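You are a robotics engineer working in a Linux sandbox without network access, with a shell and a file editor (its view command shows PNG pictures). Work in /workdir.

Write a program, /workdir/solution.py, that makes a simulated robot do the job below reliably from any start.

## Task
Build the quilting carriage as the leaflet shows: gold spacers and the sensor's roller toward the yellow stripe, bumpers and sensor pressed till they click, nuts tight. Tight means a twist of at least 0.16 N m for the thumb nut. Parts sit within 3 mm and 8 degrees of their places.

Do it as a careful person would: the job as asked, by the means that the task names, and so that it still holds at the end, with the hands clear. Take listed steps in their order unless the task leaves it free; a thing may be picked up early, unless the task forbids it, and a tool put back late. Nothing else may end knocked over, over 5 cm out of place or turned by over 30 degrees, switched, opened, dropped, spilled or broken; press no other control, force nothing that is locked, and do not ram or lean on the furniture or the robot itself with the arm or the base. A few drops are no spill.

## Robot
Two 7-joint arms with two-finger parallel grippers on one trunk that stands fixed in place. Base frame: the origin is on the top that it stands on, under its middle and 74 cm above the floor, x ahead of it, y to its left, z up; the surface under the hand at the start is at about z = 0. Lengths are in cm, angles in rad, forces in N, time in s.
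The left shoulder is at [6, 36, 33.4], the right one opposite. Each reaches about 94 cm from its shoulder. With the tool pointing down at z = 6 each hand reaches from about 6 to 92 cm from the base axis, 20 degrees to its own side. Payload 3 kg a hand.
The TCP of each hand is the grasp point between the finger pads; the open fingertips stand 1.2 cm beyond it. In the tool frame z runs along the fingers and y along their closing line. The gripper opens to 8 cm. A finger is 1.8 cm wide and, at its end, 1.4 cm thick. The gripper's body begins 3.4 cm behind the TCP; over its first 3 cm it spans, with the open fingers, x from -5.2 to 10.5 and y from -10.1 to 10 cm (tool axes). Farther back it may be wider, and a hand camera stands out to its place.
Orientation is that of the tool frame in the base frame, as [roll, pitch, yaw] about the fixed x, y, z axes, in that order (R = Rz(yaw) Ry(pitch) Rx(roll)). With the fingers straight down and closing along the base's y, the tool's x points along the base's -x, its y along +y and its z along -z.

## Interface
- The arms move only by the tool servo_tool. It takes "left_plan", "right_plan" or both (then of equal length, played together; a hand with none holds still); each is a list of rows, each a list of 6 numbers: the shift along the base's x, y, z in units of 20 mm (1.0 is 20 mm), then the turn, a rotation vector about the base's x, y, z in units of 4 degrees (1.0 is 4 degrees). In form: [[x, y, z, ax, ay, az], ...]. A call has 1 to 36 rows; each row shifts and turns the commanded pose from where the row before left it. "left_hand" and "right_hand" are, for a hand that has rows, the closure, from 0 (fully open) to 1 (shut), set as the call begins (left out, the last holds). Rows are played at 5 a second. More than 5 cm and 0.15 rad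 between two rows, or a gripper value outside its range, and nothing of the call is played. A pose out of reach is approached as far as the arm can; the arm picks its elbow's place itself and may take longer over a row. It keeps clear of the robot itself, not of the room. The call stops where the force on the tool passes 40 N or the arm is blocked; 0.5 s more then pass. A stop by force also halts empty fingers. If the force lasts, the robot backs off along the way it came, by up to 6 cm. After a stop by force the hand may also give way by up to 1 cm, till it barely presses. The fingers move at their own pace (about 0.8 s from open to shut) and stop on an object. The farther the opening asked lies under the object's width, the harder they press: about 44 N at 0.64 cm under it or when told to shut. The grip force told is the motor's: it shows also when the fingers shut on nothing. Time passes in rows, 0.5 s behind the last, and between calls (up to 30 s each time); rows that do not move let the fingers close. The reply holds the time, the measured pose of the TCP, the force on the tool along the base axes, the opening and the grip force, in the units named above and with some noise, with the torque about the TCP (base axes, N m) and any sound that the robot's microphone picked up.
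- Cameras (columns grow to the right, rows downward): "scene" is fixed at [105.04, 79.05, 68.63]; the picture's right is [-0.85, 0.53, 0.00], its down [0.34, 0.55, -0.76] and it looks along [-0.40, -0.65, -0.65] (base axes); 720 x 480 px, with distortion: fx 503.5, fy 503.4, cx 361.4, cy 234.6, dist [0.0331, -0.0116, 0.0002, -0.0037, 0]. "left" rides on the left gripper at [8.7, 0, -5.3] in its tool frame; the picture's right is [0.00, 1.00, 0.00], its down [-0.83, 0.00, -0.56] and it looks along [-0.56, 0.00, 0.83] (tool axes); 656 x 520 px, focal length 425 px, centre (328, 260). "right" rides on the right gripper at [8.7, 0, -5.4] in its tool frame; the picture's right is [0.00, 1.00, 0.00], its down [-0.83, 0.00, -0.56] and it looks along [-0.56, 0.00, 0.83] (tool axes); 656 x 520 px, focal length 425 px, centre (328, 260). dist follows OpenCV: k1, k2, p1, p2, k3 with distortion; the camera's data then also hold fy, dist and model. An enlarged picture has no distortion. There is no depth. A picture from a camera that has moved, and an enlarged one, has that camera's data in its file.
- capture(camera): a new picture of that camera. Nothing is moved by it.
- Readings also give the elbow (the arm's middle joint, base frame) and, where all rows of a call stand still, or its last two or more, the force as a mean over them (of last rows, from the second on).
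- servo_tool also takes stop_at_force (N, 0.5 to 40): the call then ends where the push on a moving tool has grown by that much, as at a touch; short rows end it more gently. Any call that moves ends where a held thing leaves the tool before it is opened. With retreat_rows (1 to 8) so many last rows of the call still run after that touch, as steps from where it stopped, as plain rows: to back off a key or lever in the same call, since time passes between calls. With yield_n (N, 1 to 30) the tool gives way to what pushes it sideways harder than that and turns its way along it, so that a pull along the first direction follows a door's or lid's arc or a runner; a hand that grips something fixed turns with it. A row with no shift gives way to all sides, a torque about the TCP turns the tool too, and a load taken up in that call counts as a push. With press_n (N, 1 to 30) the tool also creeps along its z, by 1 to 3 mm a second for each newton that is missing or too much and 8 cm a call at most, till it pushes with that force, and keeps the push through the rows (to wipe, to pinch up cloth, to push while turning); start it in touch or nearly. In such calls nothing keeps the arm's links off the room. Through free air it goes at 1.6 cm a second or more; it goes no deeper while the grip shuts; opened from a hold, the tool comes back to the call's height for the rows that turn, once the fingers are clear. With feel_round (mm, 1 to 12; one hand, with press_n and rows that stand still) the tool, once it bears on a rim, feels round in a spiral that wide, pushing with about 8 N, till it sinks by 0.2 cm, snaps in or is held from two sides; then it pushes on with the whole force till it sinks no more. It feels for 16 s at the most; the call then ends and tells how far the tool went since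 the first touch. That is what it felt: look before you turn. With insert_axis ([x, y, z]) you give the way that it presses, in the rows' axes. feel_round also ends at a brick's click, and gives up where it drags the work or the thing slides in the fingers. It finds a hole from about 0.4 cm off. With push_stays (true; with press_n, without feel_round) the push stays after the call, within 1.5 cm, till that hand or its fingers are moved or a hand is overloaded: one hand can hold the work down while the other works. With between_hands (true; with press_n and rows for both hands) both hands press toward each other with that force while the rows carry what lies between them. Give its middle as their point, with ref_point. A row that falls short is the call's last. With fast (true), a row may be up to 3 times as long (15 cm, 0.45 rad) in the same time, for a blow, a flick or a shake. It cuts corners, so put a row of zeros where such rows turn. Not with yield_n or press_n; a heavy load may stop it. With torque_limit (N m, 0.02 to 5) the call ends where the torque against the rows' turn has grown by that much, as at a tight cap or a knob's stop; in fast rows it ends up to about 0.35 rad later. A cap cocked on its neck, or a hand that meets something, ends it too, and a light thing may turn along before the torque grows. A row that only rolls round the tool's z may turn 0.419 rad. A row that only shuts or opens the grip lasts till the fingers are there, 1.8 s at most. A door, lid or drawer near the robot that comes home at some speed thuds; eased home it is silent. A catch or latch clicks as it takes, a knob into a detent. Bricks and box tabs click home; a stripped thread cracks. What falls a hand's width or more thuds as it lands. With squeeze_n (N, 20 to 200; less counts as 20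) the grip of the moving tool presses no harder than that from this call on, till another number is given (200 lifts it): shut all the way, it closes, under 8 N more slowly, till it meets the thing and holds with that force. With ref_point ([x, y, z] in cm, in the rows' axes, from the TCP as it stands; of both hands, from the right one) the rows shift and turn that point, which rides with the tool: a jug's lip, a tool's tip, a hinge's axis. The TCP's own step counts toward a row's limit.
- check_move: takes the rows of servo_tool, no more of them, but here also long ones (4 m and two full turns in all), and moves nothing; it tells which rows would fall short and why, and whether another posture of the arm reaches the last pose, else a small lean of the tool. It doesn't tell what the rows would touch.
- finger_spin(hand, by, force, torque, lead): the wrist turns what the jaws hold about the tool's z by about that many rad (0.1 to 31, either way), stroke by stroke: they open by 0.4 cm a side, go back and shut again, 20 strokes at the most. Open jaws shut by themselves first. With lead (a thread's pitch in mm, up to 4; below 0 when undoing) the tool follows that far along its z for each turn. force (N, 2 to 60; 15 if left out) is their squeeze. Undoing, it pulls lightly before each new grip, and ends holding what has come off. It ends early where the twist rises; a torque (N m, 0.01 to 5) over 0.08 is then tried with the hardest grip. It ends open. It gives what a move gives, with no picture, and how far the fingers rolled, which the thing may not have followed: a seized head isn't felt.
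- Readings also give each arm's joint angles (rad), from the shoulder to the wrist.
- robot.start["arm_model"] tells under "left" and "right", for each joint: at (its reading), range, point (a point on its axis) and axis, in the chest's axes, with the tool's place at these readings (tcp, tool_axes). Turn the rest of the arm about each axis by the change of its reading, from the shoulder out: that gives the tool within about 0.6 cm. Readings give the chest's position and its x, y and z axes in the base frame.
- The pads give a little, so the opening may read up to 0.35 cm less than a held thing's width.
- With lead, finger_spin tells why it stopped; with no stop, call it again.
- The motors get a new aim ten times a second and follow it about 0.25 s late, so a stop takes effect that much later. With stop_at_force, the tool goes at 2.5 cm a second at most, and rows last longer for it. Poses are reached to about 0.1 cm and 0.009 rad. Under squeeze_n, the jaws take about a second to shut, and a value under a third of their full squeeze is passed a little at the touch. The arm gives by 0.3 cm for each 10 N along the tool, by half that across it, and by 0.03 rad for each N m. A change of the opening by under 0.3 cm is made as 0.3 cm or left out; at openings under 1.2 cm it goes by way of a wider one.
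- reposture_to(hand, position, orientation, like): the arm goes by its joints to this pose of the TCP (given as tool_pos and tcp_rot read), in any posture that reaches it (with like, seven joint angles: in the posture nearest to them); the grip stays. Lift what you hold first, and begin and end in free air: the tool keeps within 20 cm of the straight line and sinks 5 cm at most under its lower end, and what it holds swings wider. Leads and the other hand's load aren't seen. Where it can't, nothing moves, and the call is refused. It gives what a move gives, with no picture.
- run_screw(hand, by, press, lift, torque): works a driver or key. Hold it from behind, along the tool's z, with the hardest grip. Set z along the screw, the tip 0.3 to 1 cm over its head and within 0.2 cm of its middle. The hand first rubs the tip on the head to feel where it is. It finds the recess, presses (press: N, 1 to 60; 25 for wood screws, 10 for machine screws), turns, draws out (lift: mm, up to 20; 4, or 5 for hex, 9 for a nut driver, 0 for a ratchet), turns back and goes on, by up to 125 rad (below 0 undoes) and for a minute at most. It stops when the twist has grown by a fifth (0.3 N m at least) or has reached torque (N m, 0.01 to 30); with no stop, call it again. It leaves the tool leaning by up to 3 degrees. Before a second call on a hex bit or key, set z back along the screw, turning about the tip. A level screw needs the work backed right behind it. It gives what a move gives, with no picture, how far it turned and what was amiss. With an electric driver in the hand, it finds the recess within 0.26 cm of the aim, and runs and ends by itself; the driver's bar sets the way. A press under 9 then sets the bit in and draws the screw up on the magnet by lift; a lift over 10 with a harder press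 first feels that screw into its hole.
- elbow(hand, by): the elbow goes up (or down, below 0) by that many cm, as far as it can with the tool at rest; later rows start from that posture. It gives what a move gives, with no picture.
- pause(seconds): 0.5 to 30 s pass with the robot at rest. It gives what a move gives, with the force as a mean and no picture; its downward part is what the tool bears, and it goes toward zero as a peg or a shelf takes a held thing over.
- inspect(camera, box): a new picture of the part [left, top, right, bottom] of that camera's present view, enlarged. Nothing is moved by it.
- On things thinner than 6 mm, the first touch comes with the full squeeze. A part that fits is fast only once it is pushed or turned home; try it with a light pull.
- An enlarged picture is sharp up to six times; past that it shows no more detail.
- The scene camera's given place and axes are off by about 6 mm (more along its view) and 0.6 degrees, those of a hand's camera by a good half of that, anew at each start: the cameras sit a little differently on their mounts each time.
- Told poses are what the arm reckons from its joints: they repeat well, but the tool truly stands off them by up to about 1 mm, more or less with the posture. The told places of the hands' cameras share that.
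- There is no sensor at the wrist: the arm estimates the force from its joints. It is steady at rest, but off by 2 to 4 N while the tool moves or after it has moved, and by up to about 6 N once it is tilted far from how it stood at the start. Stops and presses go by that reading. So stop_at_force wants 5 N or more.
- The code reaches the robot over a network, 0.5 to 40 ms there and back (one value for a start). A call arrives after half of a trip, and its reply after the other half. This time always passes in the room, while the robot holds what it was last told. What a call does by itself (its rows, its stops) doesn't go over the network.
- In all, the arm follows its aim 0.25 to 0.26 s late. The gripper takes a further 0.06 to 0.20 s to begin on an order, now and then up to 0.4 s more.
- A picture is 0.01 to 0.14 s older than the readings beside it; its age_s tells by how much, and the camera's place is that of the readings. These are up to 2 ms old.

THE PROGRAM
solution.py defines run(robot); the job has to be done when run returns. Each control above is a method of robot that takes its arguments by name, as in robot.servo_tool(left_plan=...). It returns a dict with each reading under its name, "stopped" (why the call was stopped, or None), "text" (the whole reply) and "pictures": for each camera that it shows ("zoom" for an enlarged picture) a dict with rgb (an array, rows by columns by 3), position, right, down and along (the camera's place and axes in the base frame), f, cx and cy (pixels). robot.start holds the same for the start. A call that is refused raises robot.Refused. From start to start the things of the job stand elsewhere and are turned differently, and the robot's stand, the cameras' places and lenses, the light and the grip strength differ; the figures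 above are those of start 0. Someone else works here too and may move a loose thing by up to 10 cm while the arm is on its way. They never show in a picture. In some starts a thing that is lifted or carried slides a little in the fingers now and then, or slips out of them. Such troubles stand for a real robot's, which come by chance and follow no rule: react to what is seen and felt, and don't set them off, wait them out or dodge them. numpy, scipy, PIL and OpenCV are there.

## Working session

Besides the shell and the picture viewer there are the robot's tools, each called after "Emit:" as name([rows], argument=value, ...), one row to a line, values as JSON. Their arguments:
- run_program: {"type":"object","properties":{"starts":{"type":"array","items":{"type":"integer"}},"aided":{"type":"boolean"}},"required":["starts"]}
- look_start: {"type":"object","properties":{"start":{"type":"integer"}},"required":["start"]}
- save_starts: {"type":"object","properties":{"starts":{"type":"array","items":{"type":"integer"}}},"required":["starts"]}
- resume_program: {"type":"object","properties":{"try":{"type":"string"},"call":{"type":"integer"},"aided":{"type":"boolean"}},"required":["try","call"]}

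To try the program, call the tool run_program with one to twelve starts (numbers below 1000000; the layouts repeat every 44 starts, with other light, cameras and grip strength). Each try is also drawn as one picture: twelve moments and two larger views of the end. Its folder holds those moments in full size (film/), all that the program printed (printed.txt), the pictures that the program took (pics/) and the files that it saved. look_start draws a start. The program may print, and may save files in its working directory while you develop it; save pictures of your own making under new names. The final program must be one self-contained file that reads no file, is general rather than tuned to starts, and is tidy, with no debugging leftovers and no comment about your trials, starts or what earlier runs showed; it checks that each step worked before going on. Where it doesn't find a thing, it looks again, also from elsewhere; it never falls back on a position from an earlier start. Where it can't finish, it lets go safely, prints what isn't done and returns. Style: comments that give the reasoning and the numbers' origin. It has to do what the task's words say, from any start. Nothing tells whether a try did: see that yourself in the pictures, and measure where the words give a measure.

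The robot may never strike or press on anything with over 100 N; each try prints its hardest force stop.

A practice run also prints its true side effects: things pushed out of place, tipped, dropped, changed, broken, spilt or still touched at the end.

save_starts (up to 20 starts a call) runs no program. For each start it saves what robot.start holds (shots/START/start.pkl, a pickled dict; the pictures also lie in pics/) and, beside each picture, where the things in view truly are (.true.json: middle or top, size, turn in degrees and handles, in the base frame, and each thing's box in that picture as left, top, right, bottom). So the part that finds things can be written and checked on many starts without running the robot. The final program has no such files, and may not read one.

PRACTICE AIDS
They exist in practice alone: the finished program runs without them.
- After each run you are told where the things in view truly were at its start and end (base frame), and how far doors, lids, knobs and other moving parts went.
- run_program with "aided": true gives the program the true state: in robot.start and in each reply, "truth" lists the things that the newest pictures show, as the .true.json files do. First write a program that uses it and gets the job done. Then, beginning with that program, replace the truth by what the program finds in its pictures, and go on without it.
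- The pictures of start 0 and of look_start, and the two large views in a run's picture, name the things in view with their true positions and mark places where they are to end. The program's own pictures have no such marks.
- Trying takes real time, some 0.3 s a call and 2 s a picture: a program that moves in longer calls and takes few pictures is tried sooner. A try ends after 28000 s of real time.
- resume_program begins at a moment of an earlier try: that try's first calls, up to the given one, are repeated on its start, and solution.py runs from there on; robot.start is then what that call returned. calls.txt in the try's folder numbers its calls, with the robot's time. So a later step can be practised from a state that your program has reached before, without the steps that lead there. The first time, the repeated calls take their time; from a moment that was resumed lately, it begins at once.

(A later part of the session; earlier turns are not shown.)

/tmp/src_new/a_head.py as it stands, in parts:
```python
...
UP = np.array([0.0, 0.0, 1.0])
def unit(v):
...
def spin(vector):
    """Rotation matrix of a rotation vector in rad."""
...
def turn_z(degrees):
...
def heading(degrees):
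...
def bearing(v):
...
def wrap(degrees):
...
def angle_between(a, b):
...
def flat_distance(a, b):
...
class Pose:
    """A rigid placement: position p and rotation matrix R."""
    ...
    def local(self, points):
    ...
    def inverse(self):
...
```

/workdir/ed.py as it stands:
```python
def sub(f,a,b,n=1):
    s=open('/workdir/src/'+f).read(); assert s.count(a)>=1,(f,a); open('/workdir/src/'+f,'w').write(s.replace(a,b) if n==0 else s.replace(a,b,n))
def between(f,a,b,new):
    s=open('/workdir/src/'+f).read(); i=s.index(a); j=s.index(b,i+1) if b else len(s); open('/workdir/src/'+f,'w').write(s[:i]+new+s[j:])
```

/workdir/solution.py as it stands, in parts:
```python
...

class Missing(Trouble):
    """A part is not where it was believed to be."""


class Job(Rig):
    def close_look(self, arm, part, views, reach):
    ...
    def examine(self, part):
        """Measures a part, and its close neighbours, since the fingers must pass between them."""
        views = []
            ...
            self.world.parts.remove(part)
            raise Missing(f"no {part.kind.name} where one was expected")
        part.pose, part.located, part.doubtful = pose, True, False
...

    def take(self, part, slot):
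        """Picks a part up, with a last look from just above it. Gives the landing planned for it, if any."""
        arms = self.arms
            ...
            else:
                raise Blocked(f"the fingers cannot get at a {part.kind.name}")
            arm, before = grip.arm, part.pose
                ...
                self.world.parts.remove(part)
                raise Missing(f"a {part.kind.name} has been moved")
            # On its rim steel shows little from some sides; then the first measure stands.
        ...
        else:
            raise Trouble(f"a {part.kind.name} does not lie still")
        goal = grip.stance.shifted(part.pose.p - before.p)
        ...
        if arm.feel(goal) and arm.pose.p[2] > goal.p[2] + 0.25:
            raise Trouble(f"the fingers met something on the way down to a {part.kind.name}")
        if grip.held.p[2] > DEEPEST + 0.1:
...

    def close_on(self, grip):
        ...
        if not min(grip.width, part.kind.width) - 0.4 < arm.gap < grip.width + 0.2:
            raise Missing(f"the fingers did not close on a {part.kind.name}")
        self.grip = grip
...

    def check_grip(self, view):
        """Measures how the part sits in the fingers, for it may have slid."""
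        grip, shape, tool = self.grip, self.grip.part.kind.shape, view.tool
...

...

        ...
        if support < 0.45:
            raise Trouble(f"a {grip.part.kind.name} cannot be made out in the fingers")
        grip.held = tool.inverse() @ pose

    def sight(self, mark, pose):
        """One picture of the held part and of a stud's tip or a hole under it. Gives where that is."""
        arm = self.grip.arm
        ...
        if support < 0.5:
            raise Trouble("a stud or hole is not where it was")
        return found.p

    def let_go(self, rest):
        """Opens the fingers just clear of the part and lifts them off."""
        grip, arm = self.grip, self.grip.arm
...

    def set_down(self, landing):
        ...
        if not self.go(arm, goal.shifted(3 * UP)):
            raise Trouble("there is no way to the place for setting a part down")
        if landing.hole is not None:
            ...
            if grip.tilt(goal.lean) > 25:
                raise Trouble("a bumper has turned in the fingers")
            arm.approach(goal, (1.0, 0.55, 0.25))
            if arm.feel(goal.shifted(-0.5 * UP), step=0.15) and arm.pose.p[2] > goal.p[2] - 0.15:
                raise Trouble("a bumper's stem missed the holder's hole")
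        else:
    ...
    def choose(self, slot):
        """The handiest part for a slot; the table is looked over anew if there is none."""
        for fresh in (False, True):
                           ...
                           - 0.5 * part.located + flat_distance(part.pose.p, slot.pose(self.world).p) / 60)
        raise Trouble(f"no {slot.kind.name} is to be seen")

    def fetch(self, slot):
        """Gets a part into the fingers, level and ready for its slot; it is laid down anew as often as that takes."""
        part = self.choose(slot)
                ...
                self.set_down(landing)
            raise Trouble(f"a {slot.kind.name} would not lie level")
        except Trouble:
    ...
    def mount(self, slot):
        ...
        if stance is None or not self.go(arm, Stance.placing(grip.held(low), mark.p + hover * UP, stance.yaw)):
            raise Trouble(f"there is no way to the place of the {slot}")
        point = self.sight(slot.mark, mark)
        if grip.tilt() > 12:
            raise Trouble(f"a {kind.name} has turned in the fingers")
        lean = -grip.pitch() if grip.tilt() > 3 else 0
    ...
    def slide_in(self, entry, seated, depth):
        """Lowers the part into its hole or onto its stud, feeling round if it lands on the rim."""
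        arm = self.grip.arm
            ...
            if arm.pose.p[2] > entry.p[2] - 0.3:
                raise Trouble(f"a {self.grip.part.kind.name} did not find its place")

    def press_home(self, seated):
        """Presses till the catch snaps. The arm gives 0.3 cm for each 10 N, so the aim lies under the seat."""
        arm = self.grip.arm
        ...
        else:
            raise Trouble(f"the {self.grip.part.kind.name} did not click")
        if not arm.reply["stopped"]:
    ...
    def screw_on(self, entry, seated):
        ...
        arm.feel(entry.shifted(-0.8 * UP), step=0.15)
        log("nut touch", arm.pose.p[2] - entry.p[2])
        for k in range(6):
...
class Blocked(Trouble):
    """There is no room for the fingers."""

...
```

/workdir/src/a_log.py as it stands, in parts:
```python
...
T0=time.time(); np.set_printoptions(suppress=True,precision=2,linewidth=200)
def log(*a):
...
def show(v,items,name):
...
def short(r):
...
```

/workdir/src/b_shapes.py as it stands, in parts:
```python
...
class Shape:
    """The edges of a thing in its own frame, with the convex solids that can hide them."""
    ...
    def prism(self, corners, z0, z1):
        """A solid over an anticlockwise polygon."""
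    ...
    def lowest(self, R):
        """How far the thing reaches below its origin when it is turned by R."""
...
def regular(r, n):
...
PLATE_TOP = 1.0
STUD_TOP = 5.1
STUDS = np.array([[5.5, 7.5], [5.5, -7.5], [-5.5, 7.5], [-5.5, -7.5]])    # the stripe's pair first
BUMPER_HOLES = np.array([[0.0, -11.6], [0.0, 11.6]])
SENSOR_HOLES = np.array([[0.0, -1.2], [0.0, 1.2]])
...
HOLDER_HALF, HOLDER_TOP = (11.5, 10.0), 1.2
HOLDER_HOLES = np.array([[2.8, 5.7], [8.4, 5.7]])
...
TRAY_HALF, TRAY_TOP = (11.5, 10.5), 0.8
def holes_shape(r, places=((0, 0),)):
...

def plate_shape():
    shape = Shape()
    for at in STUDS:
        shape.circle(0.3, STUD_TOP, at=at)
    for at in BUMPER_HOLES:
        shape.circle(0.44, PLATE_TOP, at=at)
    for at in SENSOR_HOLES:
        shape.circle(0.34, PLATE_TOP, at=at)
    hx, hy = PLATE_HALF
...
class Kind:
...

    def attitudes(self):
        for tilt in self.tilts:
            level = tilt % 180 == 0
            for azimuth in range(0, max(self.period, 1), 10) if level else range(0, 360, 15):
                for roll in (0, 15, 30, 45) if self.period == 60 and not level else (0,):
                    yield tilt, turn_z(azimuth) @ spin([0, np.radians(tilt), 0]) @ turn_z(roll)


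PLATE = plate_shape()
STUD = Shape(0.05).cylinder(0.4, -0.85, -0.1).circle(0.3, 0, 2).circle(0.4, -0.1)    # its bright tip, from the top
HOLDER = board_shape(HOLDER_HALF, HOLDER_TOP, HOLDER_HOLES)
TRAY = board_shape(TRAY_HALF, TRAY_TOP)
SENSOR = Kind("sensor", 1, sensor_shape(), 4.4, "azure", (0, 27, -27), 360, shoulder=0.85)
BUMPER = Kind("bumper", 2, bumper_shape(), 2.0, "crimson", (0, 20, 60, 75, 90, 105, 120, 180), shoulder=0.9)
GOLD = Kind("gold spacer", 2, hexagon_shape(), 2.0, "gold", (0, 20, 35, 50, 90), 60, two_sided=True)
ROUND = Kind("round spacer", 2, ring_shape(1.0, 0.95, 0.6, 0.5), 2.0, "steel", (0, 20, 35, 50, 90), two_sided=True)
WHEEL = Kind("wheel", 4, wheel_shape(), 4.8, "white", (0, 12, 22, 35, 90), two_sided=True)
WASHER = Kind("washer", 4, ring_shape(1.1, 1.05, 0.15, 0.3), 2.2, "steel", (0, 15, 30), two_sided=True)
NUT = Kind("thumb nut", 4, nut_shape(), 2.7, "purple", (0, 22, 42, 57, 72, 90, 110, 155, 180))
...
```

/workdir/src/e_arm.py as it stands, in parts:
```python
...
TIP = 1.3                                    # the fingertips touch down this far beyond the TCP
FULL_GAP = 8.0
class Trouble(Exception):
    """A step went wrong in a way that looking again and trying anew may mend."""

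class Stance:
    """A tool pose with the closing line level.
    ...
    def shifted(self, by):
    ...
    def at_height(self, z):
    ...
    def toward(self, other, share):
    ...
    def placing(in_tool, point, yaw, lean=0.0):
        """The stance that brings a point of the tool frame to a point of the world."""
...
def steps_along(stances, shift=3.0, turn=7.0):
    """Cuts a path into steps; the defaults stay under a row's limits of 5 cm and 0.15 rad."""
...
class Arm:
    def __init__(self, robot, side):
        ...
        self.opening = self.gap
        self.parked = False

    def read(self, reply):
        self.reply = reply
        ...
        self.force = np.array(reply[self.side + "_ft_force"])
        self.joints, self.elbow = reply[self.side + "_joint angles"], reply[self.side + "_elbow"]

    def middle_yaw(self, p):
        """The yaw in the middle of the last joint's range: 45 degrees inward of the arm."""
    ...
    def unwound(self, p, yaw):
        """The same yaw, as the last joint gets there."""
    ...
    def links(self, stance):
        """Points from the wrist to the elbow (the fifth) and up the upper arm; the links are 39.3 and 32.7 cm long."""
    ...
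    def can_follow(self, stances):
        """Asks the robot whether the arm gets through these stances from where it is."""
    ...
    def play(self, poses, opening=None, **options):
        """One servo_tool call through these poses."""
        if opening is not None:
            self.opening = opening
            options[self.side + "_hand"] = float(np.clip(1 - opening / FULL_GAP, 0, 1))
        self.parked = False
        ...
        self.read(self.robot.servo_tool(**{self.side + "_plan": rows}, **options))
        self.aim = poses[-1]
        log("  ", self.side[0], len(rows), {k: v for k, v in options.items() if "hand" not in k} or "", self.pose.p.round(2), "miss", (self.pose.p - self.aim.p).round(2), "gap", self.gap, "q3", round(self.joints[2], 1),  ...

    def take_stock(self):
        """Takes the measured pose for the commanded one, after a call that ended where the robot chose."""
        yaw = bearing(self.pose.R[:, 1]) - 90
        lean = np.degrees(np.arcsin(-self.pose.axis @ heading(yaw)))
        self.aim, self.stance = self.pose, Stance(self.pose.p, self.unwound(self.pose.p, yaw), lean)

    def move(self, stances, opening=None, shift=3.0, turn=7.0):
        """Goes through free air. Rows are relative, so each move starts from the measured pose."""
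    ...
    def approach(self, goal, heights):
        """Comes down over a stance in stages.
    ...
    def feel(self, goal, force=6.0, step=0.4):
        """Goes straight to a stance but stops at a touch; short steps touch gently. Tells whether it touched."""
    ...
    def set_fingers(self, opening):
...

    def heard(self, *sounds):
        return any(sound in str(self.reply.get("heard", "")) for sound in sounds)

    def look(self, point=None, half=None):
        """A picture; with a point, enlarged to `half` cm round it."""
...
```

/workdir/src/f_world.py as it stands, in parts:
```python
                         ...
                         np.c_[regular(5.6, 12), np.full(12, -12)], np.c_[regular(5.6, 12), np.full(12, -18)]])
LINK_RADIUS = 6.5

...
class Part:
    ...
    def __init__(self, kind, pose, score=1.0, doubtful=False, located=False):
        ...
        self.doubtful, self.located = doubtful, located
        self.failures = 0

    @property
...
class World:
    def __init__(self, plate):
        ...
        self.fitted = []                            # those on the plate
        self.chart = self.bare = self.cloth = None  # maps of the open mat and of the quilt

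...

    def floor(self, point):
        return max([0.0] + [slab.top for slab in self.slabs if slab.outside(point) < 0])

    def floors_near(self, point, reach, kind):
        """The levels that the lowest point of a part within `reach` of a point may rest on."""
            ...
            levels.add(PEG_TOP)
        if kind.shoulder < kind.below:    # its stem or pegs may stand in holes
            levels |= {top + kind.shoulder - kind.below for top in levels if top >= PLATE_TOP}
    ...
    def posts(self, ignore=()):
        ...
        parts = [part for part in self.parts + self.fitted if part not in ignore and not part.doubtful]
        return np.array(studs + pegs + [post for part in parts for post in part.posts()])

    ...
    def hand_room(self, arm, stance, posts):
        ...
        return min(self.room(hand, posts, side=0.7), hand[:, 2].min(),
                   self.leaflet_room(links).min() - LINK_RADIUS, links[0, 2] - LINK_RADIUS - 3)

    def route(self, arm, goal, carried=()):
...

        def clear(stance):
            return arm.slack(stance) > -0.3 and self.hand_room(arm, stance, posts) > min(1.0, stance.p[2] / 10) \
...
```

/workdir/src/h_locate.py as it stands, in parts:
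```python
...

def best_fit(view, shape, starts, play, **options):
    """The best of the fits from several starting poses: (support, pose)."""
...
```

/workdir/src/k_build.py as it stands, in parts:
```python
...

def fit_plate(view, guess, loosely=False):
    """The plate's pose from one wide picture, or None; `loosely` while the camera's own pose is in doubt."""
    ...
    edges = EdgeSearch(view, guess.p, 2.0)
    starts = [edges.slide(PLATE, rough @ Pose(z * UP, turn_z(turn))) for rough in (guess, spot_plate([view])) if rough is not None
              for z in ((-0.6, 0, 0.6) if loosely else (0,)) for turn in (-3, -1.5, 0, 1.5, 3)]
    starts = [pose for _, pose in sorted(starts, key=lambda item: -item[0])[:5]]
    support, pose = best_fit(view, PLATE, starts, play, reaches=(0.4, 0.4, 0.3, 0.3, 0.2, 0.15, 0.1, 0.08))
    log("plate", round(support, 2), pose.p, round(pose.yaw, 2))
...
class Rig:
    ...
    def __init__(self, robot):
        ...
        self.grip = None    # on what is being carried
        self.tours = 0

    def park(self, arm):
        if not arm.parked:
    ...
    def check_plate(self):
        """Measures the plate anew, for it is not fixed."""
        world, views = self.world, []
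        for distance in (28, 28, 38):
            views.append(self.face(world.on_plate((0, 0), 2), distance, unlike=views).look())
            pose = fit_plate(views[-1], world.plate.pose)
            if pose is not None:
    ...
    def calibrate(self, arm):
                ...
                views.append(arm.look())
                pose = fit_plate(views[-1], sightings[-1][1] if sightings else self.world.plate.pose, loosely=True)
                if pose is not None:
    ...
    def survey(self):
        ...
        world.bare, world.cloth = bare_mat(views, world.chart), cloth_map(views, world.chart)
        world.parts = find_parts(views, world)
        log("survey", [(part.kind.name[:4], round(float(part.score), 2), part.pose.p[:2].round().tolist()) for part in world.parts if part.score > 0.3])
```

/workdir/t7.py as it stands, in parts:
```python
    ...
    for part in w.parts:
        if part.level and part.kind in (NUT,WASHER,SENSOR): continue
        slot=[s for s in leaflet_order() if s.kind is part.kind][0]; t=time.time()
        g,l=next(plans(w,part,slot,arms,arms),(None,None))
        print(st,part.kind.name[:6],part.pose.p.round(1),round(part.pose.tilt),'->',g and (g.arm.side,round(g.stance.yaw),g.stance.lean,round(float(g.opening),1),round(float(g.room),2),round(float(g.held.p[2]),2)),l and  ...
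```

```bash
cd /workdir && python3 - <<'E'
from ed import *
# ---------------- shapes
between('b_shapes.py','def plate_shape():','    for at in STUDS:','''def plate_shape(covers=()):
    """The plate's marks and edges; `covers` are (x, y, radius, top) of the parts on it."""
    shape = Shape()
    for x, y, r, top in covers:
        shape.prism(regular(r + 0.1, 10) + (x, y), 0, top)
''')
between('b_shapes.py','    def attitudes(self):','\n\nPLATE =','''    def attitudes(self):
        """(tilt, rotation) for every way that the part may lie, in steps of 10 or 15 degrees."""
        for tilt in self.tilts:
            level = tilt % 180 == 0
            # Leaning, a hexagon can be rolled any way, and the sensor can lie on either of its ends.
            rolls = (0,) if level else (0, 15, 30, 45) if self.period == 60 else (0, 90, 270) if self.period and tilt == 90 else (0,)
            for azimuth, roll in itertools.product(range(0, max(self.period, 1), 10) if level else range(0, 360, 15), rolls):
                yield tilt, turn_z(azimuth) @ spin([0, np.radians(tilt), 0]) @ turn_z(roll)
''')
sub('b_shapes.py','PLATE = plate_shape()\n','')
sub('b_shapes.py','(0, 27, -27), 360','(0, 15, -15, 27, -27, 50, -50, -90, 90, -165), 360')
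# ---------------- arm
sub('e_arm.py','''class Stance:''','''class Missing(Trouble):
    """A thing is not where it was believed to be."""


class Stance:''')
sub('e_arm.py','''        self.parked = False

    def read(''','''        self.parked = self.holding = False
        self.sounds = ""             # heard since this was last cleared

    def read(''')
sub('e_arm.py','''        self.joints, self.elbow =''','''        self.twist = reply[self.side + "_moment"][2]
        self.joints, self.elbow =''')
sub('e_arm.py','''        self.aim = poses[-1]
''','''        self.aim = poses[-1]
        self.sounds += str(self.reply.get("heard", ""))
''')
sub('e_arm.py','''self.reply.get("heard", ""))

    def take_stock''','''self.reply.get("heard", ""))
        if self.holding and (self.gap < 0.8 or "left the tool" in (self.reply["stopped"] or "")):    # no part is that thin
            self.holding = False
            self.take_stock()
            raise Missing("a part slipped out of the fingers")

    def take_stock''')
between('e_arm.py','    def heard(','    def look(','''    def roll(self, yaw):
        """Turns the hand about its own axis, for which a row may take 0.419 rad, and rests for a steady reading."""
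        goal = Stance(self.stance.p, yaw)
        poses = [Pose(self.aim.p, turn_z(s.yaw - self.stance.yaw) @ self.aim.R) for s in steps_along([self.stance, goal], turn=22)]
        self.play(poses + (poses[-1:] or [self.aim]) * 3)
        self.stance = goal
        if self.reply["stopped"]:
            self.take_stock()
            raise Trouble(f"the {self.side} hand could not turn: {self.reply['stopped']}")

''')
sub('e_arm.py','''        if opening is not None:
            self.opening = opening
''','''        if opening is not None:
            self.opening, self.holding = opening, False
''')
# ---------------- world
sub('f_world.py','LINK_RADIUS = 6.5','LINK_RADII = np.array([6.5, 6.5, 7, 8, 9, 8, 7.5, 7])    # round Arm.links; the elbow is the thickest')
sub('f_world.py','''self.leaflet_room(links).min() - LINK_RADIUS, links[0, 2] - LINK_RADIUS - 3)''','''(self.leaflet_room(links) - LINK_RADII).min(), links[0, 2] - LINK_RADII[0] - 3)''')
sub('f_world.py','''        if kind.shoulder < kind.below:''','''        for at in STUDS:
            stud = self.on_plate(at, 0)
            if flat_distance(point, stud) < reach:    # on what is stacked there, or as a nut on the stud's tip
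                levels |= {max([PLATE_TOP] + [part.pose.p[2] + part.kind.above for part in self.fitted if flat_distance(part.pose.p, stud) < 1])}
                levels |= {STUD_TOP - NUT_START} if kind is NUT else set()
        if kind.shoulder < kind.below:''')
sub('b_shapes.py','STUDS = np','NUT_START = 0.17    # a nut slips this far over a stud\'s chamfer before the thread takes\nSTUDS = np')
between('f_world.py','    def floor(self','    def floors_near','')
sub('f_world.py','''        self.chart = self.bare''','''        self.bumps = []                             # posts for unknown things that the fingers have met
        self.chart = self.bare''')
sub('f_world.py','np.array(studs + pegs + [post','np.array(studs + pegs + self.bumps + [post')
between('f_world.py','        def clear(stance):',None,'''        def margin(stance):
            """The room beyond what travel wants: 1 cm round the hand and 0.5 cm round the fingers."""
            return min(arm.slack(stance) + 0.3, self.hand_room(arm, stance, posts) - min(1.0, stance.p[2] / 10),
                       self.room(stance.pose(fingers), posts) - 0.5)

        # At 9 cm a held part clears the finished stacks, which are 5.8 cm high.
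        near = flat_distance(start.p, goal.p) < 3 and np.hypot(goal.yaw - start.yaw, goal.lean - start.lean) < 25
        for height in (0, 9, 14, 20, 28, 36)[0 if near else 1:]:
            a, b = start.at_height(max(start.p[2], height)), goal.at_height(max(goal.p[2], height))
            if arm.slack(b) < -0.3:
                break
            # Beside the leaflet the ends of the way are tight at any height; the rest need not be roomier than they.
            needed = max(-0.9, min(0, margin(a) - 0.05, margin(b) - 0.05)) if height > 9 else 0
            middle = a.toward(b, 0.5)
            out, ahead = unit((middle.p - arm.shoulder) * [1, 1, 0]), 10 * self.leaflet.R[:, 0]
            for way in ([], [middle.shifted(14 * out)], [middle.shifted(-8 * out)],
                        [a.shifted(ahead)], [b.shifted(ahead)], [a.shifted(ahead), b.shifted(ahead)]):
                path = [a] + way + [b]
                if all(margin(step) > needed for step in steps_along(path, 2.5, 15)[:-1]) and arm.can_follow(path + [goal]):
                    return path + [goal]
        return None
''')
# ---------------- rig
sub('k_build.py','def fit_plate(view, guess, loosely=False):','def fit_plate(view, shape, guess, loosely=False):')
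sub('k_build.py','edges.slide(PLATE,','edges.slide(shape,')
sub('k_build.py','best_fit(view, PLATE,','best_fit(view, shape,')
sub('k_build.py','''        world, views = self.world, []
        for distance in (28, 28, 38):''','''        world, views = self.world, []
        shape = plate_shape([(*world.plate.pose.local([x, y, 0])[:2], r, top) for part in world.fitted for x, y, r, top in part.posts()])
        for distance in (28, 28, 38):''')
sub('k_build.py','fit_plate(views[-1], world.plate.pose)','fit_plate(views[-1], shape, world.plate.pose)')
sub('k_build.py','fit_plate(views[-1], sightings','fit_plate(views[-1], plate_shape(), sightings')
sub('k_build.py','''        world.parts = find_parts(views, world)
''','''        world.parts, world.bumps = find_parts(views, world), []
''')
E
cat > src/i_plan.py <<'E'


# ---------------------------------------------------------------- planning grips and places

LEANS = (-33, -25, -15, 0, 15, 30, 42, 51)    # beyond these the camera or the hand's back meets the table
OVER_FLOOR = 0.16          # under the fingertips; the arm's height is good to about 1 mm
DEEPEST = 1.0              # a part's middle may lie this far beyond the TCP and still be on the pads
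FLAT_DEPTH = TIP + 0.05    # a washer that lies flat is planned for from here; the fingertips then feel for the floor
SETTLES = 20               # let go within this of level, a part falls level; the first to topple is a nut, at about 35
# How far beyond the TCP a level part is held: the fingertips must clear what it is to be seated on.
DEPTHS = {SENSOR: 0.62, BUMPER: 0.58, GOLD: 0.86, ROUND: 0.86, WHEEL: 0.66, WASHER: 0.9, NUT: 0.6}
STEM_TIP = np.array([0, 0, -BUMPER.below])


class Grip:
    """A way to hold a part: the stance, the opening to come down with, and the part's pose in the tool frame.

    A rough grip is not square to the part, which turns as the fingers close. It serves to get a part into the open.
    """

    def __init__(self, arm, part, stance, width, opening, room, rough):
        self.arm, self.part, self.stance = arm, part, stance
        self.width, self.opening, self.room, self.rough = width, opening, room, rough
        self.origin = part.pose
        self.held = stance.pose.inverse() @ part.pose

    def pitch(self, lean=0.0):
        """How far the part's axis tips toward the heading when the hand leans by `lean`."""
        axis = Stance(UP, 0, lean).R @ self.held.axis
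        pitch = np.degrees(np.arctan2(axis[0], axis[2]))
        return wrap(2 * pitch) / 2 if self.part.kind.two_sided else pitch

    def tilt(self, lean=0.0):
        tilt = Pose(R=Stance(UP, 0, lean).R @ self.held.R).tilt
        return min(tilt, 180 - tilt) if self.part.kind.two_sided else tilt


class Landing:
    """Where a held part is to be let go: the stance, the part's pose once it has settled, and perhaps a hole."""

    def __init__(self, stance, rest, hole=None):
        self.stance, self.rest, self.hole = stance, rest, hole


class Slot:
    """A place for a part: its seat on the plate, and the stud's tip or the holes by which it is sighted."""

    def __init__(self, kind, at, seat):
        self.kind, self.at, self.seat = kind, at, seat
        self.on_stud = kind not in (SENSOR, BUMPER)
        self.entry = STUD_TOP if self.on_stud else PLATE_TOP
        self.mark = STUD if self.on_stud else holes_shape(0.34, SENSOR_HOLES) if kind is SENSOR else holes_shape(0.44)

    def pose(self, world):
        return world.plate.pose @ Pose([*self.at, self.seat + self.kind.shoulder])

    def __str__(self):
        return f"{self.kind.name} at ({self.at[0]:g}, {self.at[1]:g}) on the plate"


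def leaflet_order():
    """The leaflet's steps. Each seat is the top of the part below: 1.2, 1.6 and 0.3 cm thick."""
    slots = [Slot(SENSOR, (0, 0), PLATE_TOP)] + [Slot(BUMPER, at, PLATE_TOP) for at in BUMPER_HOLES]
    slots += [Slot(GOLD if at[0] > 0 else ROUND, at, PLATE_TOP) for at in STUDS]
    return slots + [Slot(kind, at, seat) for kind, seat in ((WHEEL, 2.2), (WASHER, 3.8), (NUT, 4.15)) for at in STUDS]


def stance_room(world, arm, stance, gaps, posts):
    """The least room round the fingers (at each gap) and the hand; below 0 if the stance won't do."""
    if arm.slack(stance) < 0.3:
        return -1.0
    fingers = stance.pose(np.vstack([finger_points(gap) for gap in gaps]))
    room = world.room(fingers, posts, side=0.1)
    return room if room < 0 else min(room, world.hand_room(arm, stance, posts) - 0.15)


def tip_drop(lean):
    """How far the lowest corner of a finger lies under the TCP."""
    return TIP * np.cos(np.radians(lean)) + 0.9 * abs(np.sin(np.radians(lean)))


def square_lines(part):
    """(yaw, width, point between the pads) for each line along which the fingers close squarely on a part."""
    kind, pose = part.kind, part.pose
    if kind is SENSOR:    # by its ends, or by its faces if it stands on an end
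        side, width = (pose.R[:, 1], kind.width) if abs(pose.R[2, 1]) < 0.5 else (pose.axis, 1.7)
        return [(bearing(side) + turn, width, pose.p) for turn in (-90, 90)]
    if min(pose.tilt, 180 - pose.tilt) < 5:
        return [(pose.yaw + turn, kind.width, pose.p) for turn in range(0, 360, kind.period or 15)]
    yaw = bearing(pose.axis)
    # A bumper is taken high on its head, so that leaning fingers clear the board when it is stood up.
    lines = [(yaw + turn, 2 * kind.radius, pose(0.4 * UP * (kind is BUMPER))) for turn in (0, 180)]
    if abs(pose.tilt - 90) < 10:    # on its side, it can also be taken by its ends
        lines += [(yaw + turn, kind.above + kind.below, pose((kind.above - kind.below) / 2 * UP)) for turn in (90, -90)]
    return lines


def rough_lines(part):
    """The same for any direction, and also a little off the part's middle."""
    lines = []
    for yaw, aside in itertools.product(range(0, 360, 15), (0, -0.4, 0.4)):
        across = (part.kind.shape.hull @ part.pose.R.T) @ heading(yaw + 90)
        middle = part.pose.p + (across.max() + across.min()) / 2 * heading(yaw + 90) + aside * heading(yaw)
        lines.append((yaw, np.ptp(across), middle))
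    return lines


def grips(world, part, arms, leans=LEANS, rough=False):
    """All grips on a part that leave room round the hand, each as deep as the things round it allow."""
    kind, posts, found = part.kind, world.posts(ignore=[part]), []
    for arm, (yaw, width, middle), lean in itertools.product(arms, (rough_lines if rough else square_lines)(part), leans):
        # A leaning finger reaches lowest with one corner, so the part is taken toward that corner.
        aside = -0.55 * np.clip(lean / 20, -1, 1)
        for depth in sorted({DEPTHS[kind], 0.75, 0.88, DEEPEST}) + [FLAT_DEPTH] * (kind is WASHER and lean == 0):
            stance = Stance.placing(np.array([aside, 0, depth]), middle, yaw, lean)
            stance.yaw = arm.unwound(stance.p, yaw)
            if depth < DEPTHS[kind] or stance.p[2] - tip_drop(lean) < OVER_FLOOR - 0.03:
                continue
            rooms = [(stance_room(world, arm, stance, (width, width + play), posts), width + play) for play in (1.2, 0.6)]
            room, opening = rooms[0] if rooms[0][0] > min(0.15, rooms[1][0] - 0.01) else rooms[1]
            if room > 0.1:
                found.append(Grip(arm, part, stance, width, opening, room, rough))
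                break
    return found


def finger_room(world, grip):
    """How far (cm, up to 1.5) the open fingers stay from other parts and from studs."""
    fingers = grip.stance.pose(finger_points(grip.opening))
    posts = world.posts(ignore=[grip.part])
    beside = np.hypot(fingers[:, None, 0] - posts[:, 0], fingers[:, None, 1] - posts[:, 1]) - posts[:, 2]
    return min(1.5, np.maximum(beside, fingers[:, None, 2] - posts[:, 3]).min())


def effort(arm, stance):
    """A small cost for far turning, for changing arms and for the ends of the reach."""
    slack = arm.slack(stance)
    return abs(stance.yaw - arm.stance.yaw) / 400 + 0.2 * arm.parked + 0.3 * max(0, 2.5 - slack) + 0.04 * max(0, 8 - slack)


def lean_cost(lean):
    return (lean / (33 if lean < 0 else 51)) ** 4


def grip_cost(world, grip):
    """Deep, upright and central grips with room to spare are the best."""
    return effort(grip.arm, grip.stance) + lean_cost(grip.stance.lean) + 3 * (grip.held.p[2] - DEPTHS[grip.part.kind]) \
        - 0.5 * finger_room(world, grip) - 2 * min(grip.room, 0.15) + 0.4 * (grip.opening - grip.width < 1) \
        + grip.rough * (abs(grip.held.p[0]) + grip.width / 2)


def stances_over(world, grip, point, leans, yaws, in_part=(0, 0, 0)):
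    """(stance, room) for each way to bring a point of the held part to a point of the world."""
    posts, arm, found = world.posts(ignore=[grip.part]), grip.arm, []
    for yaw, lean in itertools.product(yaws, leans):
        stance = Stance.placing(grip.held(in_part), point, yaw, lean)
        stance.yaw = arm.unwound(stance.p, yaw)
        found.append((stance, stance_room(world, arm, stance, (grip.width + 0.9,), posts)))
    return [(stance, room) for stance, room in found if room > 0.08]


def release_height(grip, slot):
    """The TCP's height for letting go. The fingertips stop 1.5 mm over the seat, so a washer falls the last of the way."""
    return max(slot.seat + slot.kind.shoulder + grip.held.p[2] + 0.03, slot.seat + TIP + 0.15)


def mounting_stance(world, grip, slot):
    """The best stance for seating a held part, or None."""
    arm, seated = grip.arm, slot.pose(world)
    if slot.kind is SENSOR:
        yaws = [seated.yaw - Pose(R=Stance(UP, 0).R @ grip.held.R).yaw]
    else:
        yaws = grip.stance.yaw + np.arange(0, 360, 15)
    # Tried a little high, since the fingers do come close to the plate and to the parts below.
    raised = release_height(grip, slot) + 0.2 - (seated.p[2] + grip.held.p[2])
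    options = [(stance, room) for stance, room in stances_over(world, grip, seated.p + raised * UP, (0,), yaws)
               if arm.slack(stance.at_height(10)) > 0.3]

    def cost(option):
        stance, room = option
        twist = stance.yaw - arm.middle_yaw(stance.p)
        # A nut is to get a long first stroke, clockwise.
        return abs(stance.yaw - grip.stance.yaw) / 400 - min(room, 0.4) + (abs(twist - 70) / 100 if slot.kind is NUT else abs(twist) / 600)

    return min(options, key=cost)[0] if options else None


def mounting_plans(world, part, slot, arms):
    """Grips from straight above by which a level part goes onto the plate; they have no landing."""
    point = slot.pose(world).p
    arms = [arm for arm in arms if arm.slack(Stance(point + UP, arm.middle_yaw(point))) > 0]
    if part.level:
        for grip in sorted(grips(world, part, arms, (0,)), key=lambda grip: grip_cost(world, grip)):
            if (grip.held.p[2] < DEPTHS[part.kind] + 0.2 or part.kind is WASHER) and mounting_stance(world, grip, slot):
                yield grip, None


def hole_landing(world, grip):
    """Stands a held bumper in a spare hole of the holder board. The stem's play lets it right itself from 20 degrees."""
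    options = []
    for at in HOLDER_HOLES:
        hole = world.boards[0].pose([*at, HOLDER_TOP])
        others = world.posts(ignore=[grip.part])
        if (np.hypot(*(others[:, :2] - hole[:2]).T) - others[:, 2]).min() < 1.5:
            continue
        leans = [lean for lean in range(-38, 40, 4) if grip.tilt(lean) < 16]
        for stance, room in stances_over(world, grip, hole - 0.4 * UP, leans, range(0, 360, 15), STEM_TIP):
            cost = grip.tilt(stance.lean) / 15 - 2 * min(room, 0.6) + effort(grip.arm, stance)
            options.append((cost, len(options), Landing(stance, Pose(hole + BUMPER.shoulder * UP), hole)))
    return min(options)[2] if options else None


def standing_plans(world, part, arms):
    """Ways to stand a lying bumper up: taken with the hand leaning far one way, put in with it leaning the other."""
    leans = [lean for lean in (51, 46, 41, 30, 15) if part.pose.tilt - lean < 52]
    steep = [grip for grip in grips(world, part, arms, leans) if grip.tilt(-38) < 16 or grip.tilt(0) < 40]
    for grip in sorted(steep, key=lambda grip: grip.tilt(-33) / 15 - 2 * min(grip.room, 0.3) + effort(grip.arm, grip.stance)):
        landing = hole_landing(world, grip)
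        if landing:
            yield grip, landing


def free_spots(world, part, arm):
    """Flat, bare places on the mat or the tray within an arm's reach: the roomiest and handiest first, 5 cm apart."""
    points = world.chart.points(0)[::4, ::4].reshape(-1, 3)
    on_tray = -world.boards[1].outside(points)
    on_mat = np.minimum.reduce([world.bare[::4, ::4].ravel() - 2] + [slab.outside(points) for slab in world.slabs])
    points[on_tray > 0, 2] = TRAY_TOP
    posts = world.posts(ignore=[part])
    others = (np.hypot(points[:, None, 0] - posts[:, 0], points[:, None, 1] - posts[:, 1]) - posts[:, 2]).min(1)
    radius = np.minimum.reduce([np.maximum(on_tray, on_mat), others, world.leaflet_room(points) - 4])
    merit = np.minimum(radius, 6.5) - 0.05 * flat_distance(points.T, world.plate.pose.p) - 0.02 * flat_distance(points.T, part.pose.p)
    spots = []
    for k in np.argsort(-merit):
        point = points[k]
        if radius[k] > part.kind.radius + 2 and all(flat_distance(point, other) > 5 for other in spots + [part.pose.p]) \
                and arm.slack(Stance(point + 5 * UP, arm.middle_yaw(point))) > 2:
            spots.append(point)
    return spots[:14]


def flat_landings(world, grip, lean):
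    """Ways to lay a held part in a free place with the hand at a lean."""
    kind, arm = grip.part.kind, grip.arm
    R = Stance(UP, 0, lean).R
    height = max(kind.shape.lowest(R @ grip.held.R) + 0.05, tip_drop(lean) + OVER_FLOOR + (R @ grip.held.p)[2])
    for point in free_spots(world, grip.part, arm):
        options = stances_over(world, grip, point + height * UP, (lean,), range(0, 360, 30))
        options.sort(key=lambda option: abs(option[0].yaw - grip.stance.yaw) / 400 - 3 * min(option[1], 0.3))
        # Once a round part lies level its yaw is of no account.
        for stance, _ in options[:1 if grip.tilt(lean) < SETTLES and not kind.period else None]:
            rest = stance.R @ grip.held.R
            if grip.tilt(lean) < SETTLES:
                rest = turn_z(Pose(R=rest).yaw)
            if arm.slack(stance.shifted(5 * UP)) > 0.5:
                yield Landing(stance, Pose(point + kind.shape.lowest(rest) * UP, rest))


def relaying_plans(world, part, arms, suits, rough=False):
    """Ways to lay a part in a free place, turned toward level as far as two leans of the hand allow."""
    options = []
    for grip in grips(world, part, arms, (-25, 0, 20, 40) if rough else LEANS, rough):
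        cost = grip_cost(world, grip)
        for lean in [grip.stance.lean] + ([] if rough else list(range(-34, 52, 5))):
            left = grip.tilt(lean)
            # A bumper does not stand without a hole, so it is laid on its side.
            unrest = abs(left - 90) / 15 if part.kind is BUMPER else left / 15 if left < SETTLES else 6 + left / 30
            options.append((cost + lean_cost(lean) + unrest, len(options), grip, lean))
    tried = set()
    for _, _, grip, lean in sorted(options):
        way = (grip.arm.side, round(lean / 15), round(grip.stance.yaw / 90) if part.level else round(grip.pitch(lean) / 30))
        if way not in tried and len(tried) < 12:
            tried.add(way)
            for landing in itertools.islice(flat_landings(world, grip, lean), 60):
                if rough or suits(landing.rest):
                    yield grip, landing
                    break


def plans(world, part, slot, arms):
    """(grip, landing) pairs that bring a part nearer to its slot, the best first. No slot: just out of the way."""
    def next_plans():
        if part.level:
            return mounting_plans(world, part, slot, arms)
        return standing_plans(world, part, arms if part.kind is BUMPER else [])

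    def suits(rest):
        """Whether the next step could be made from there, with room to spare."""
        actual, part.pose = part.pose, rest
        try:
            return not (part.level or part.kind is BUMPER) or any(grip.room > 0.15 for grip, _ in itertools.islice(next_plans(), 3))
        finally:
            part.pose = actual

    if slot is not None:
        yield from next_plans()
        yield from relaying_plans(world, part, arms, suits)
    yield from relaying_plans(world, part, arms, lambda rest: True)
    yield from relaying_plans(world, part, arms, None, rough=True)
E
cat > src/l_job.py <<'E'


# ---------------------------------------------------------------- handling the parts

class Blocked(Trouble):
    """There is no room for the fingers."""


class Handler(Rig):
    """Measures loose parts, picks them up and lays them down."""

    def close_look(self, arm, part, views, reach):
        """Adds a close picture of a part to `views` and locates the part in them: (score, pose)."""
        near = part.pose.p
        views.append(arm.look(near, part.kind.radius + reach + 0.5))
        score, pose = locate(views, part.kind, near, self.world, reach, part.pose if part.located else None)
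        log("look", part.kind.name, round(score, 2), pose.p, round(pose.tilt), len(views))
        show(views[-1], [(part.kind.shape, pose)], "look")
        return score, pose

    def examine(self, part):
        """Measures a part, and its close neighbours, since the fingers must pass between them."""
        views = []
        # A clear sighting scores 1.1 to 1.5 and bare ground under 0.6. Steel on its rim needs a second side.
        for needed in (1.05, 0.8, 0.75):
            arm = self.face(part.pose.p, 19, unlike=views)
            score, pose = self.close_look(arm, part, views, 1.6)
            if score > needed or (score < 0.45 and len(views) > 1):
                break
        if score <= needed:
            self.world.parts.remove(part)
            raise Missing(f"no {part.kind.name} where one was expected")
        part.pose, part.located, part.doubtful = pose, True, False
        for other in self.neighbours(part):
            if not other.located:
                score, found = self.close_look(arm, other, [], 1.6)
                if score > 1.0:
                    other.pose, other.located = found, True

    def neighbours(self, part):
        """The loose parts that leave less than a finger's thickness and its play beside a part, the nearest first."""
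        gaps = {other: flat_distance(other.pose.p, part.pose.p) - other.kind.radius - part.kind.radius
                for other in self.world.parts if other is not part and not other.doubtful}
        return sorted((other for other in gaps if gaps[other] < 2.6), key=gaps.get)

    def take(self, part, slot):
        """Picks a part up, with a last look from just above it. Gives the landing planned for it, if any."""
        for _ in range(3):
            for grip, landing in itertools.islice(plans(self.world, part, slot, self.arms), 10):
                log("plan", grip.arm.side, grip.stance.p, round(grip.stance.yaw), grip.stance.lean, round(grip.opening, 1), round(grip.room, 2), "ROUGH" * grip.rough, landing and (landing.stance.p, round(landing.stance.yaw), landing.stance.lean, round(grip.tilt(landing.stance.lean)), landing.hole), round(time.time() - T0))
                if self.go(grip.arm, grip.stance.shifted(5 * UP), grip.opening) and grip.arm.can_follow([grip.stance]):
                    break
            else:
                raise Blocked(f"the fingers cannot get at a {part.kind.name}")
            arm, before = grip.arm, part.pose
            score, pose = self.close_look(arm, part, [], 0.6)
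            if score < 0.6:
                self.world.parts.remove(part)
                raise Missing(f"a {part.kind.name} has been moved")
            # On its rim steel shows little from some sides; then the first measure stands.
            if score > 0.9:
                part.pose = pose
            turned = min(angle_between(part.pose.axis, sign * before.axis) for sign in (1, -1))
            if np.linalg.norm(part.pose.p - before.p) < 0.3 and turned < 7:
                break
        else:
            raise Trouble(f"a {part.kind.name} does not lie still")
        goal = grip.stance.shifted(part.pose.p - before.p)
        arm.approach(goal, (2.6, 1.9))
        if arm.feel(goal) and arm.pose.p[2] > goal.p[2] + 0.25:
            raise Missing(f"the fingers met something on the way down to a {part.kind.name}")
        if grip.held.p[2] > DEEPEST + 0.1 and part.kind is WASHER:
            arm.feel(goal.shifted(-0.8 * UP), step=0.1)
        self.close_on(grip)
        return landing

    def close_on(self, grip):
        arm, part = grip.arm, grip.part
        planned = grip.held.p[1]
        grip.held = arm.pose.inverse() @ part.pose
        grip.held.p[1] = planned    # the fingers centre it between them
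        arm.set_fingers(0)
        # The pads give by up to 0.35 cm; a hexagon may turn from its corners onto its flats.
        least = 1.0 if grip.rough else min(grip.width, part.kind.width) - 0.4
        if not least < arm.gap < grip.width + 0.2:
            raise Missing(f"the fingers did not close on a {part.kind.name}")
        self.grip, arm.holding = grip, True
        arm.move([arm.stance.shifted(1.2 * UP)], shift=0.4)
        arm.move([arm.stance.shifted(2.5 * UP)], shift=1.2)

    def check_grip(self, view):
        """Measures how the part sits in the fingers, for it may have slid."""
        grip, shape, tool = self.grip, self.grip.part.kind.shape, view.tool
        support, pose = best_fit(view, shape, [tool @ grip.held], (0.1, 0.06, 0.04, 1, 3, 3), frame=tool.R)
        starts = [tool @ Pose(grip.held.p + (x, 0, z), spin([0, np.radians(pitch), 0]) @ grip.held.R)
                  for x in (-0.3, 0, 0.3) for z in (-0.25, 0, 0.25, 0.5) for pitch in (-15, 0, 15)]
        slid = best_fit(view, shape, starts, (0.2, 0.06, 0.2, 2, 8, 3), frame=tool.R)
        log("grip", round(support, 2), (tool.inverse() @ pose).p - grip.held.p, round(angle_between(pose.axis, (tool @ grip.held).axis), 1), "alt", round(slid[0], 2), (tool.inverse() @ slid[1]).p - grip.held.p, round(angle_between(slid[1].axis, (tool @ grip.held).axis), 1))
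        # One picture tells little about the distance, so a slide is believed only if it fits clearly better.
        if slid[0] > support + 0.15:
            support, pose = slid
        if support < 0.45:
            raise Trouble(f"a {grip.part.kind.name} cannot be made out in the fingers")
        grip.held = tool.inverse() @ pose

    def sight(self, mark, pose):
        """One picture of the held part and of a stud's tip or a hole under it. Gives where that is."""
        arm = self.grip.arm
        view = arm.look((arm.pose(self.grip.held.p) + pose.p) / 2, 3.8)
        self.check_grip(view)
        starts = [pose.shifted([x, y, 0]) for x, y in itertools.product((0, -0.25, 0.25, -0.5, 0.5), repeat=2)]
        support, found = best_fit(view, mark, starts, (0.3, 0.3, 0.01, 0.01, 0.01, 0.01))
        log("sight", round(support, 2), found.p - pose.p)
        show(view, [(self.grip.part.kind.shape, arm.pose @ self.grip.held), (mark, found)], "sight")
        if support < 0.5:
            raise Missing("a stud or hole is not where it was")
        return found.p

    def let_go(self, rest):
        """Opens the fingers just clear of the part and lifts them off."""
        grip, arm = self.grip, self.grip.arm
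        grip.part.pose, self.grip = rest, None
        arm.set_fingers(grip.width + 0.9)
        arm.move([arm.stance.shifted(1.5 * UP)], shift=0.5)
        arm.move([arm.stance.shifted(3.5 * UP)])

    def set_down(self, landing):
        grip, arm, goal = self.grip, self.grip.arm, landing.stance
        if not self.go(arm, goal.shifted(3 * UP)):
            raise Trouble("there is no way to the place for setting a part down")
        if landing.hole is not None:
            hole = self.sight(holes_shape(0.475), Pose(landing.hole))
            goal = Stance.placing(grip.held(STEM_TIP), hole, goal.yaw, goal.lean)
            if grip.tilt(goal.lean) > 25:
                raise Trouble("a bumper has turned in the fingers")
            arm.approach(goal, (1.0, 0.55, 0.25))
            if arm.feel(goal.shifted(-0.5 * UP), step=0.15) and arm.pose.p[2] > goal.p[2] - 0.15:
                raise Trouble("a bumper's stem missed the holder's hole")
        else:
            arm.move([goal.shifted(2 * UP)])
            # A part that has slid in the fingers touches up to 0.5 cm early; more than that is something in the way.
            if arm.feel(goal, step=0.25) and arm.pose.p[2] > goal.p[2] + 0.8:
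                self.world.bumps.append([*landing.rest.p[:2], 4.0, 3.0])
                raise Missing("the place for setting a part down is taken")
        self.let_go(landing.rest)

    def put_away(self):
        """Lays down what is held, as level as the hand can: in a free place, or else where it came from."""
        grip = self.grip
        lean = min(range(-30, 41, 10), key=lambda lean: abs(lean) if grip.part.kind is BUMPER or grip.rough else grip.tilt(lean))
        for landing in list(itertools.islice(flat_landings(self.world, grip, lean), 1)) + [Landing(grip.stance, grip.origin)]:
            try:
                return self.set_down(landing)
            except Trouble:
                if not grip.arm.holding:
                    raise
                grip.arm.move([grip.arm.stance.shifted(3 * UP)])
        raise Trouble(f"there is no place to lay a {grip.part.kind.name} down")

    def make_room(self, part):
        """Takes a neighbour out of the way of a part that the fingers cannot get at."""
        for other in self.neighbours(part):
            try:
                self.examine(other)
                return self.set_down(self.take(other, None))
            except Blocked:
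                continue
        raise Blocked(f"the fingers cannot get at a {part.kind.name}")

    def choose(self, slot):
        """The handiest part for a slot; the table is looked over anew if there is none."""
        for fresh in (False, True):
            if fresh:
                self.survey()
            parts = [part for part in self.world.parts if part.kind is slot.kind and (fresh or not part.doubtful)]
            if parts:
                return min(parts, key=lambda part: self.failures_near(part) + 1.5 * part.doubtful + 2 * max(0, 0.6 - part.score)
                           - 0.5 * part.located + flat_distance(part.pose.p, slot.pose(self.world).p) / 60)
        raise Trouble(f"no {slot.kind.name} is to be seen")

    def failures_near(self, part):
        return sum(flat_distance(point, part.pose.p) < 2 for point in self.failures)

    def fetch(self, slot):
        """Gets a part into the fingers, level and ready for its slot; it is laid down anew as often as that takes."""
        part = self.choose(slot)
        try:
            for _ in range(6):
                self.examine(part)
                try:
                    landing = self.take(part, slot)
                except Blocked:
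                    self.make_room(part)
                    continue
                if landing is None:
                    return
                self.set_down(landing)
            raise Trouble(f"a {slot.kind.name} would not lie level")
        except Trouble:
            self.failures.append(part.pose.p)
            raise


# ---------------------------------------------------------------- building

STROKE = 115     # the hand turns a nut between this and as far the other way from its middle yaw
PITCH = 0.125    # M8: a nut runs down its 0.75 cm in six turns
TIGHT = 0.22     # N m: the task's 0.16 and twice the noise of the measure; the fingers slip at about 0.4


class Job(Handler):
    def mount(self, slot):
        """Fits the held part and checks that it sits."""
        grip, arm, kind, world = self.grip, self.grip.arm, slot.kind, self.world
        stance, low = mounting_stance(world, grip, slot), np.array([0, 0, -kind.below])
        mark = world.plate.pose @ Pose([*slot.at, slot.entry])
        # The camera looks under the part at about 45 degrees, so that hovers a good radius over the mark.
        hover = 2.5 if kind is SENSOR else max(2.0, kind.radius + 0.8)
        if stance is None or not self.go(arm, Stance.placing(grip.held(low), mark.p + hover * UP, stance.yaw)):
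            raise Trouble(f"there is no way to the place of the {slot}")
        point = self.sight(slot.mark, mark)
        if grip.tilt() > (4 if kind is NUT else 12):
            raise Trouble(f"a {kind.name} has turned in the fingers")
        lean = -grip.pitch() if grip.tilt() > 3 and kind is not NUT else 0
        yaw = stance.yaw + (wrap(mark.yaw - (arm.pose @ grip.held).yaw) if kind is SENSOR else 0)
        entry = Stance.placing(grip.held(low), point, yaw, lean)
        seated = entry.shifted((slot.seat - slot.entry + kind.shoulder - kind.below) * UP)
        arm.sounds = ""
        arm.approach(entry, (1.0, 0.55, 0.25))
        if kind is NUT:
            self.screw_on(entry, seated, point)
        else:
            self.slide_in(entry, min(0.9, entry.p[2] - seated.p[2] - 0.25))
            if slot.on_stud:
                arm.feel(arm.stance.at_height(release_height(grip, slot)))
            else:
                self.press_home(seated)
        self.let_go(slot.pose(world))
        self.check_seat(arm, slot, grip.part)

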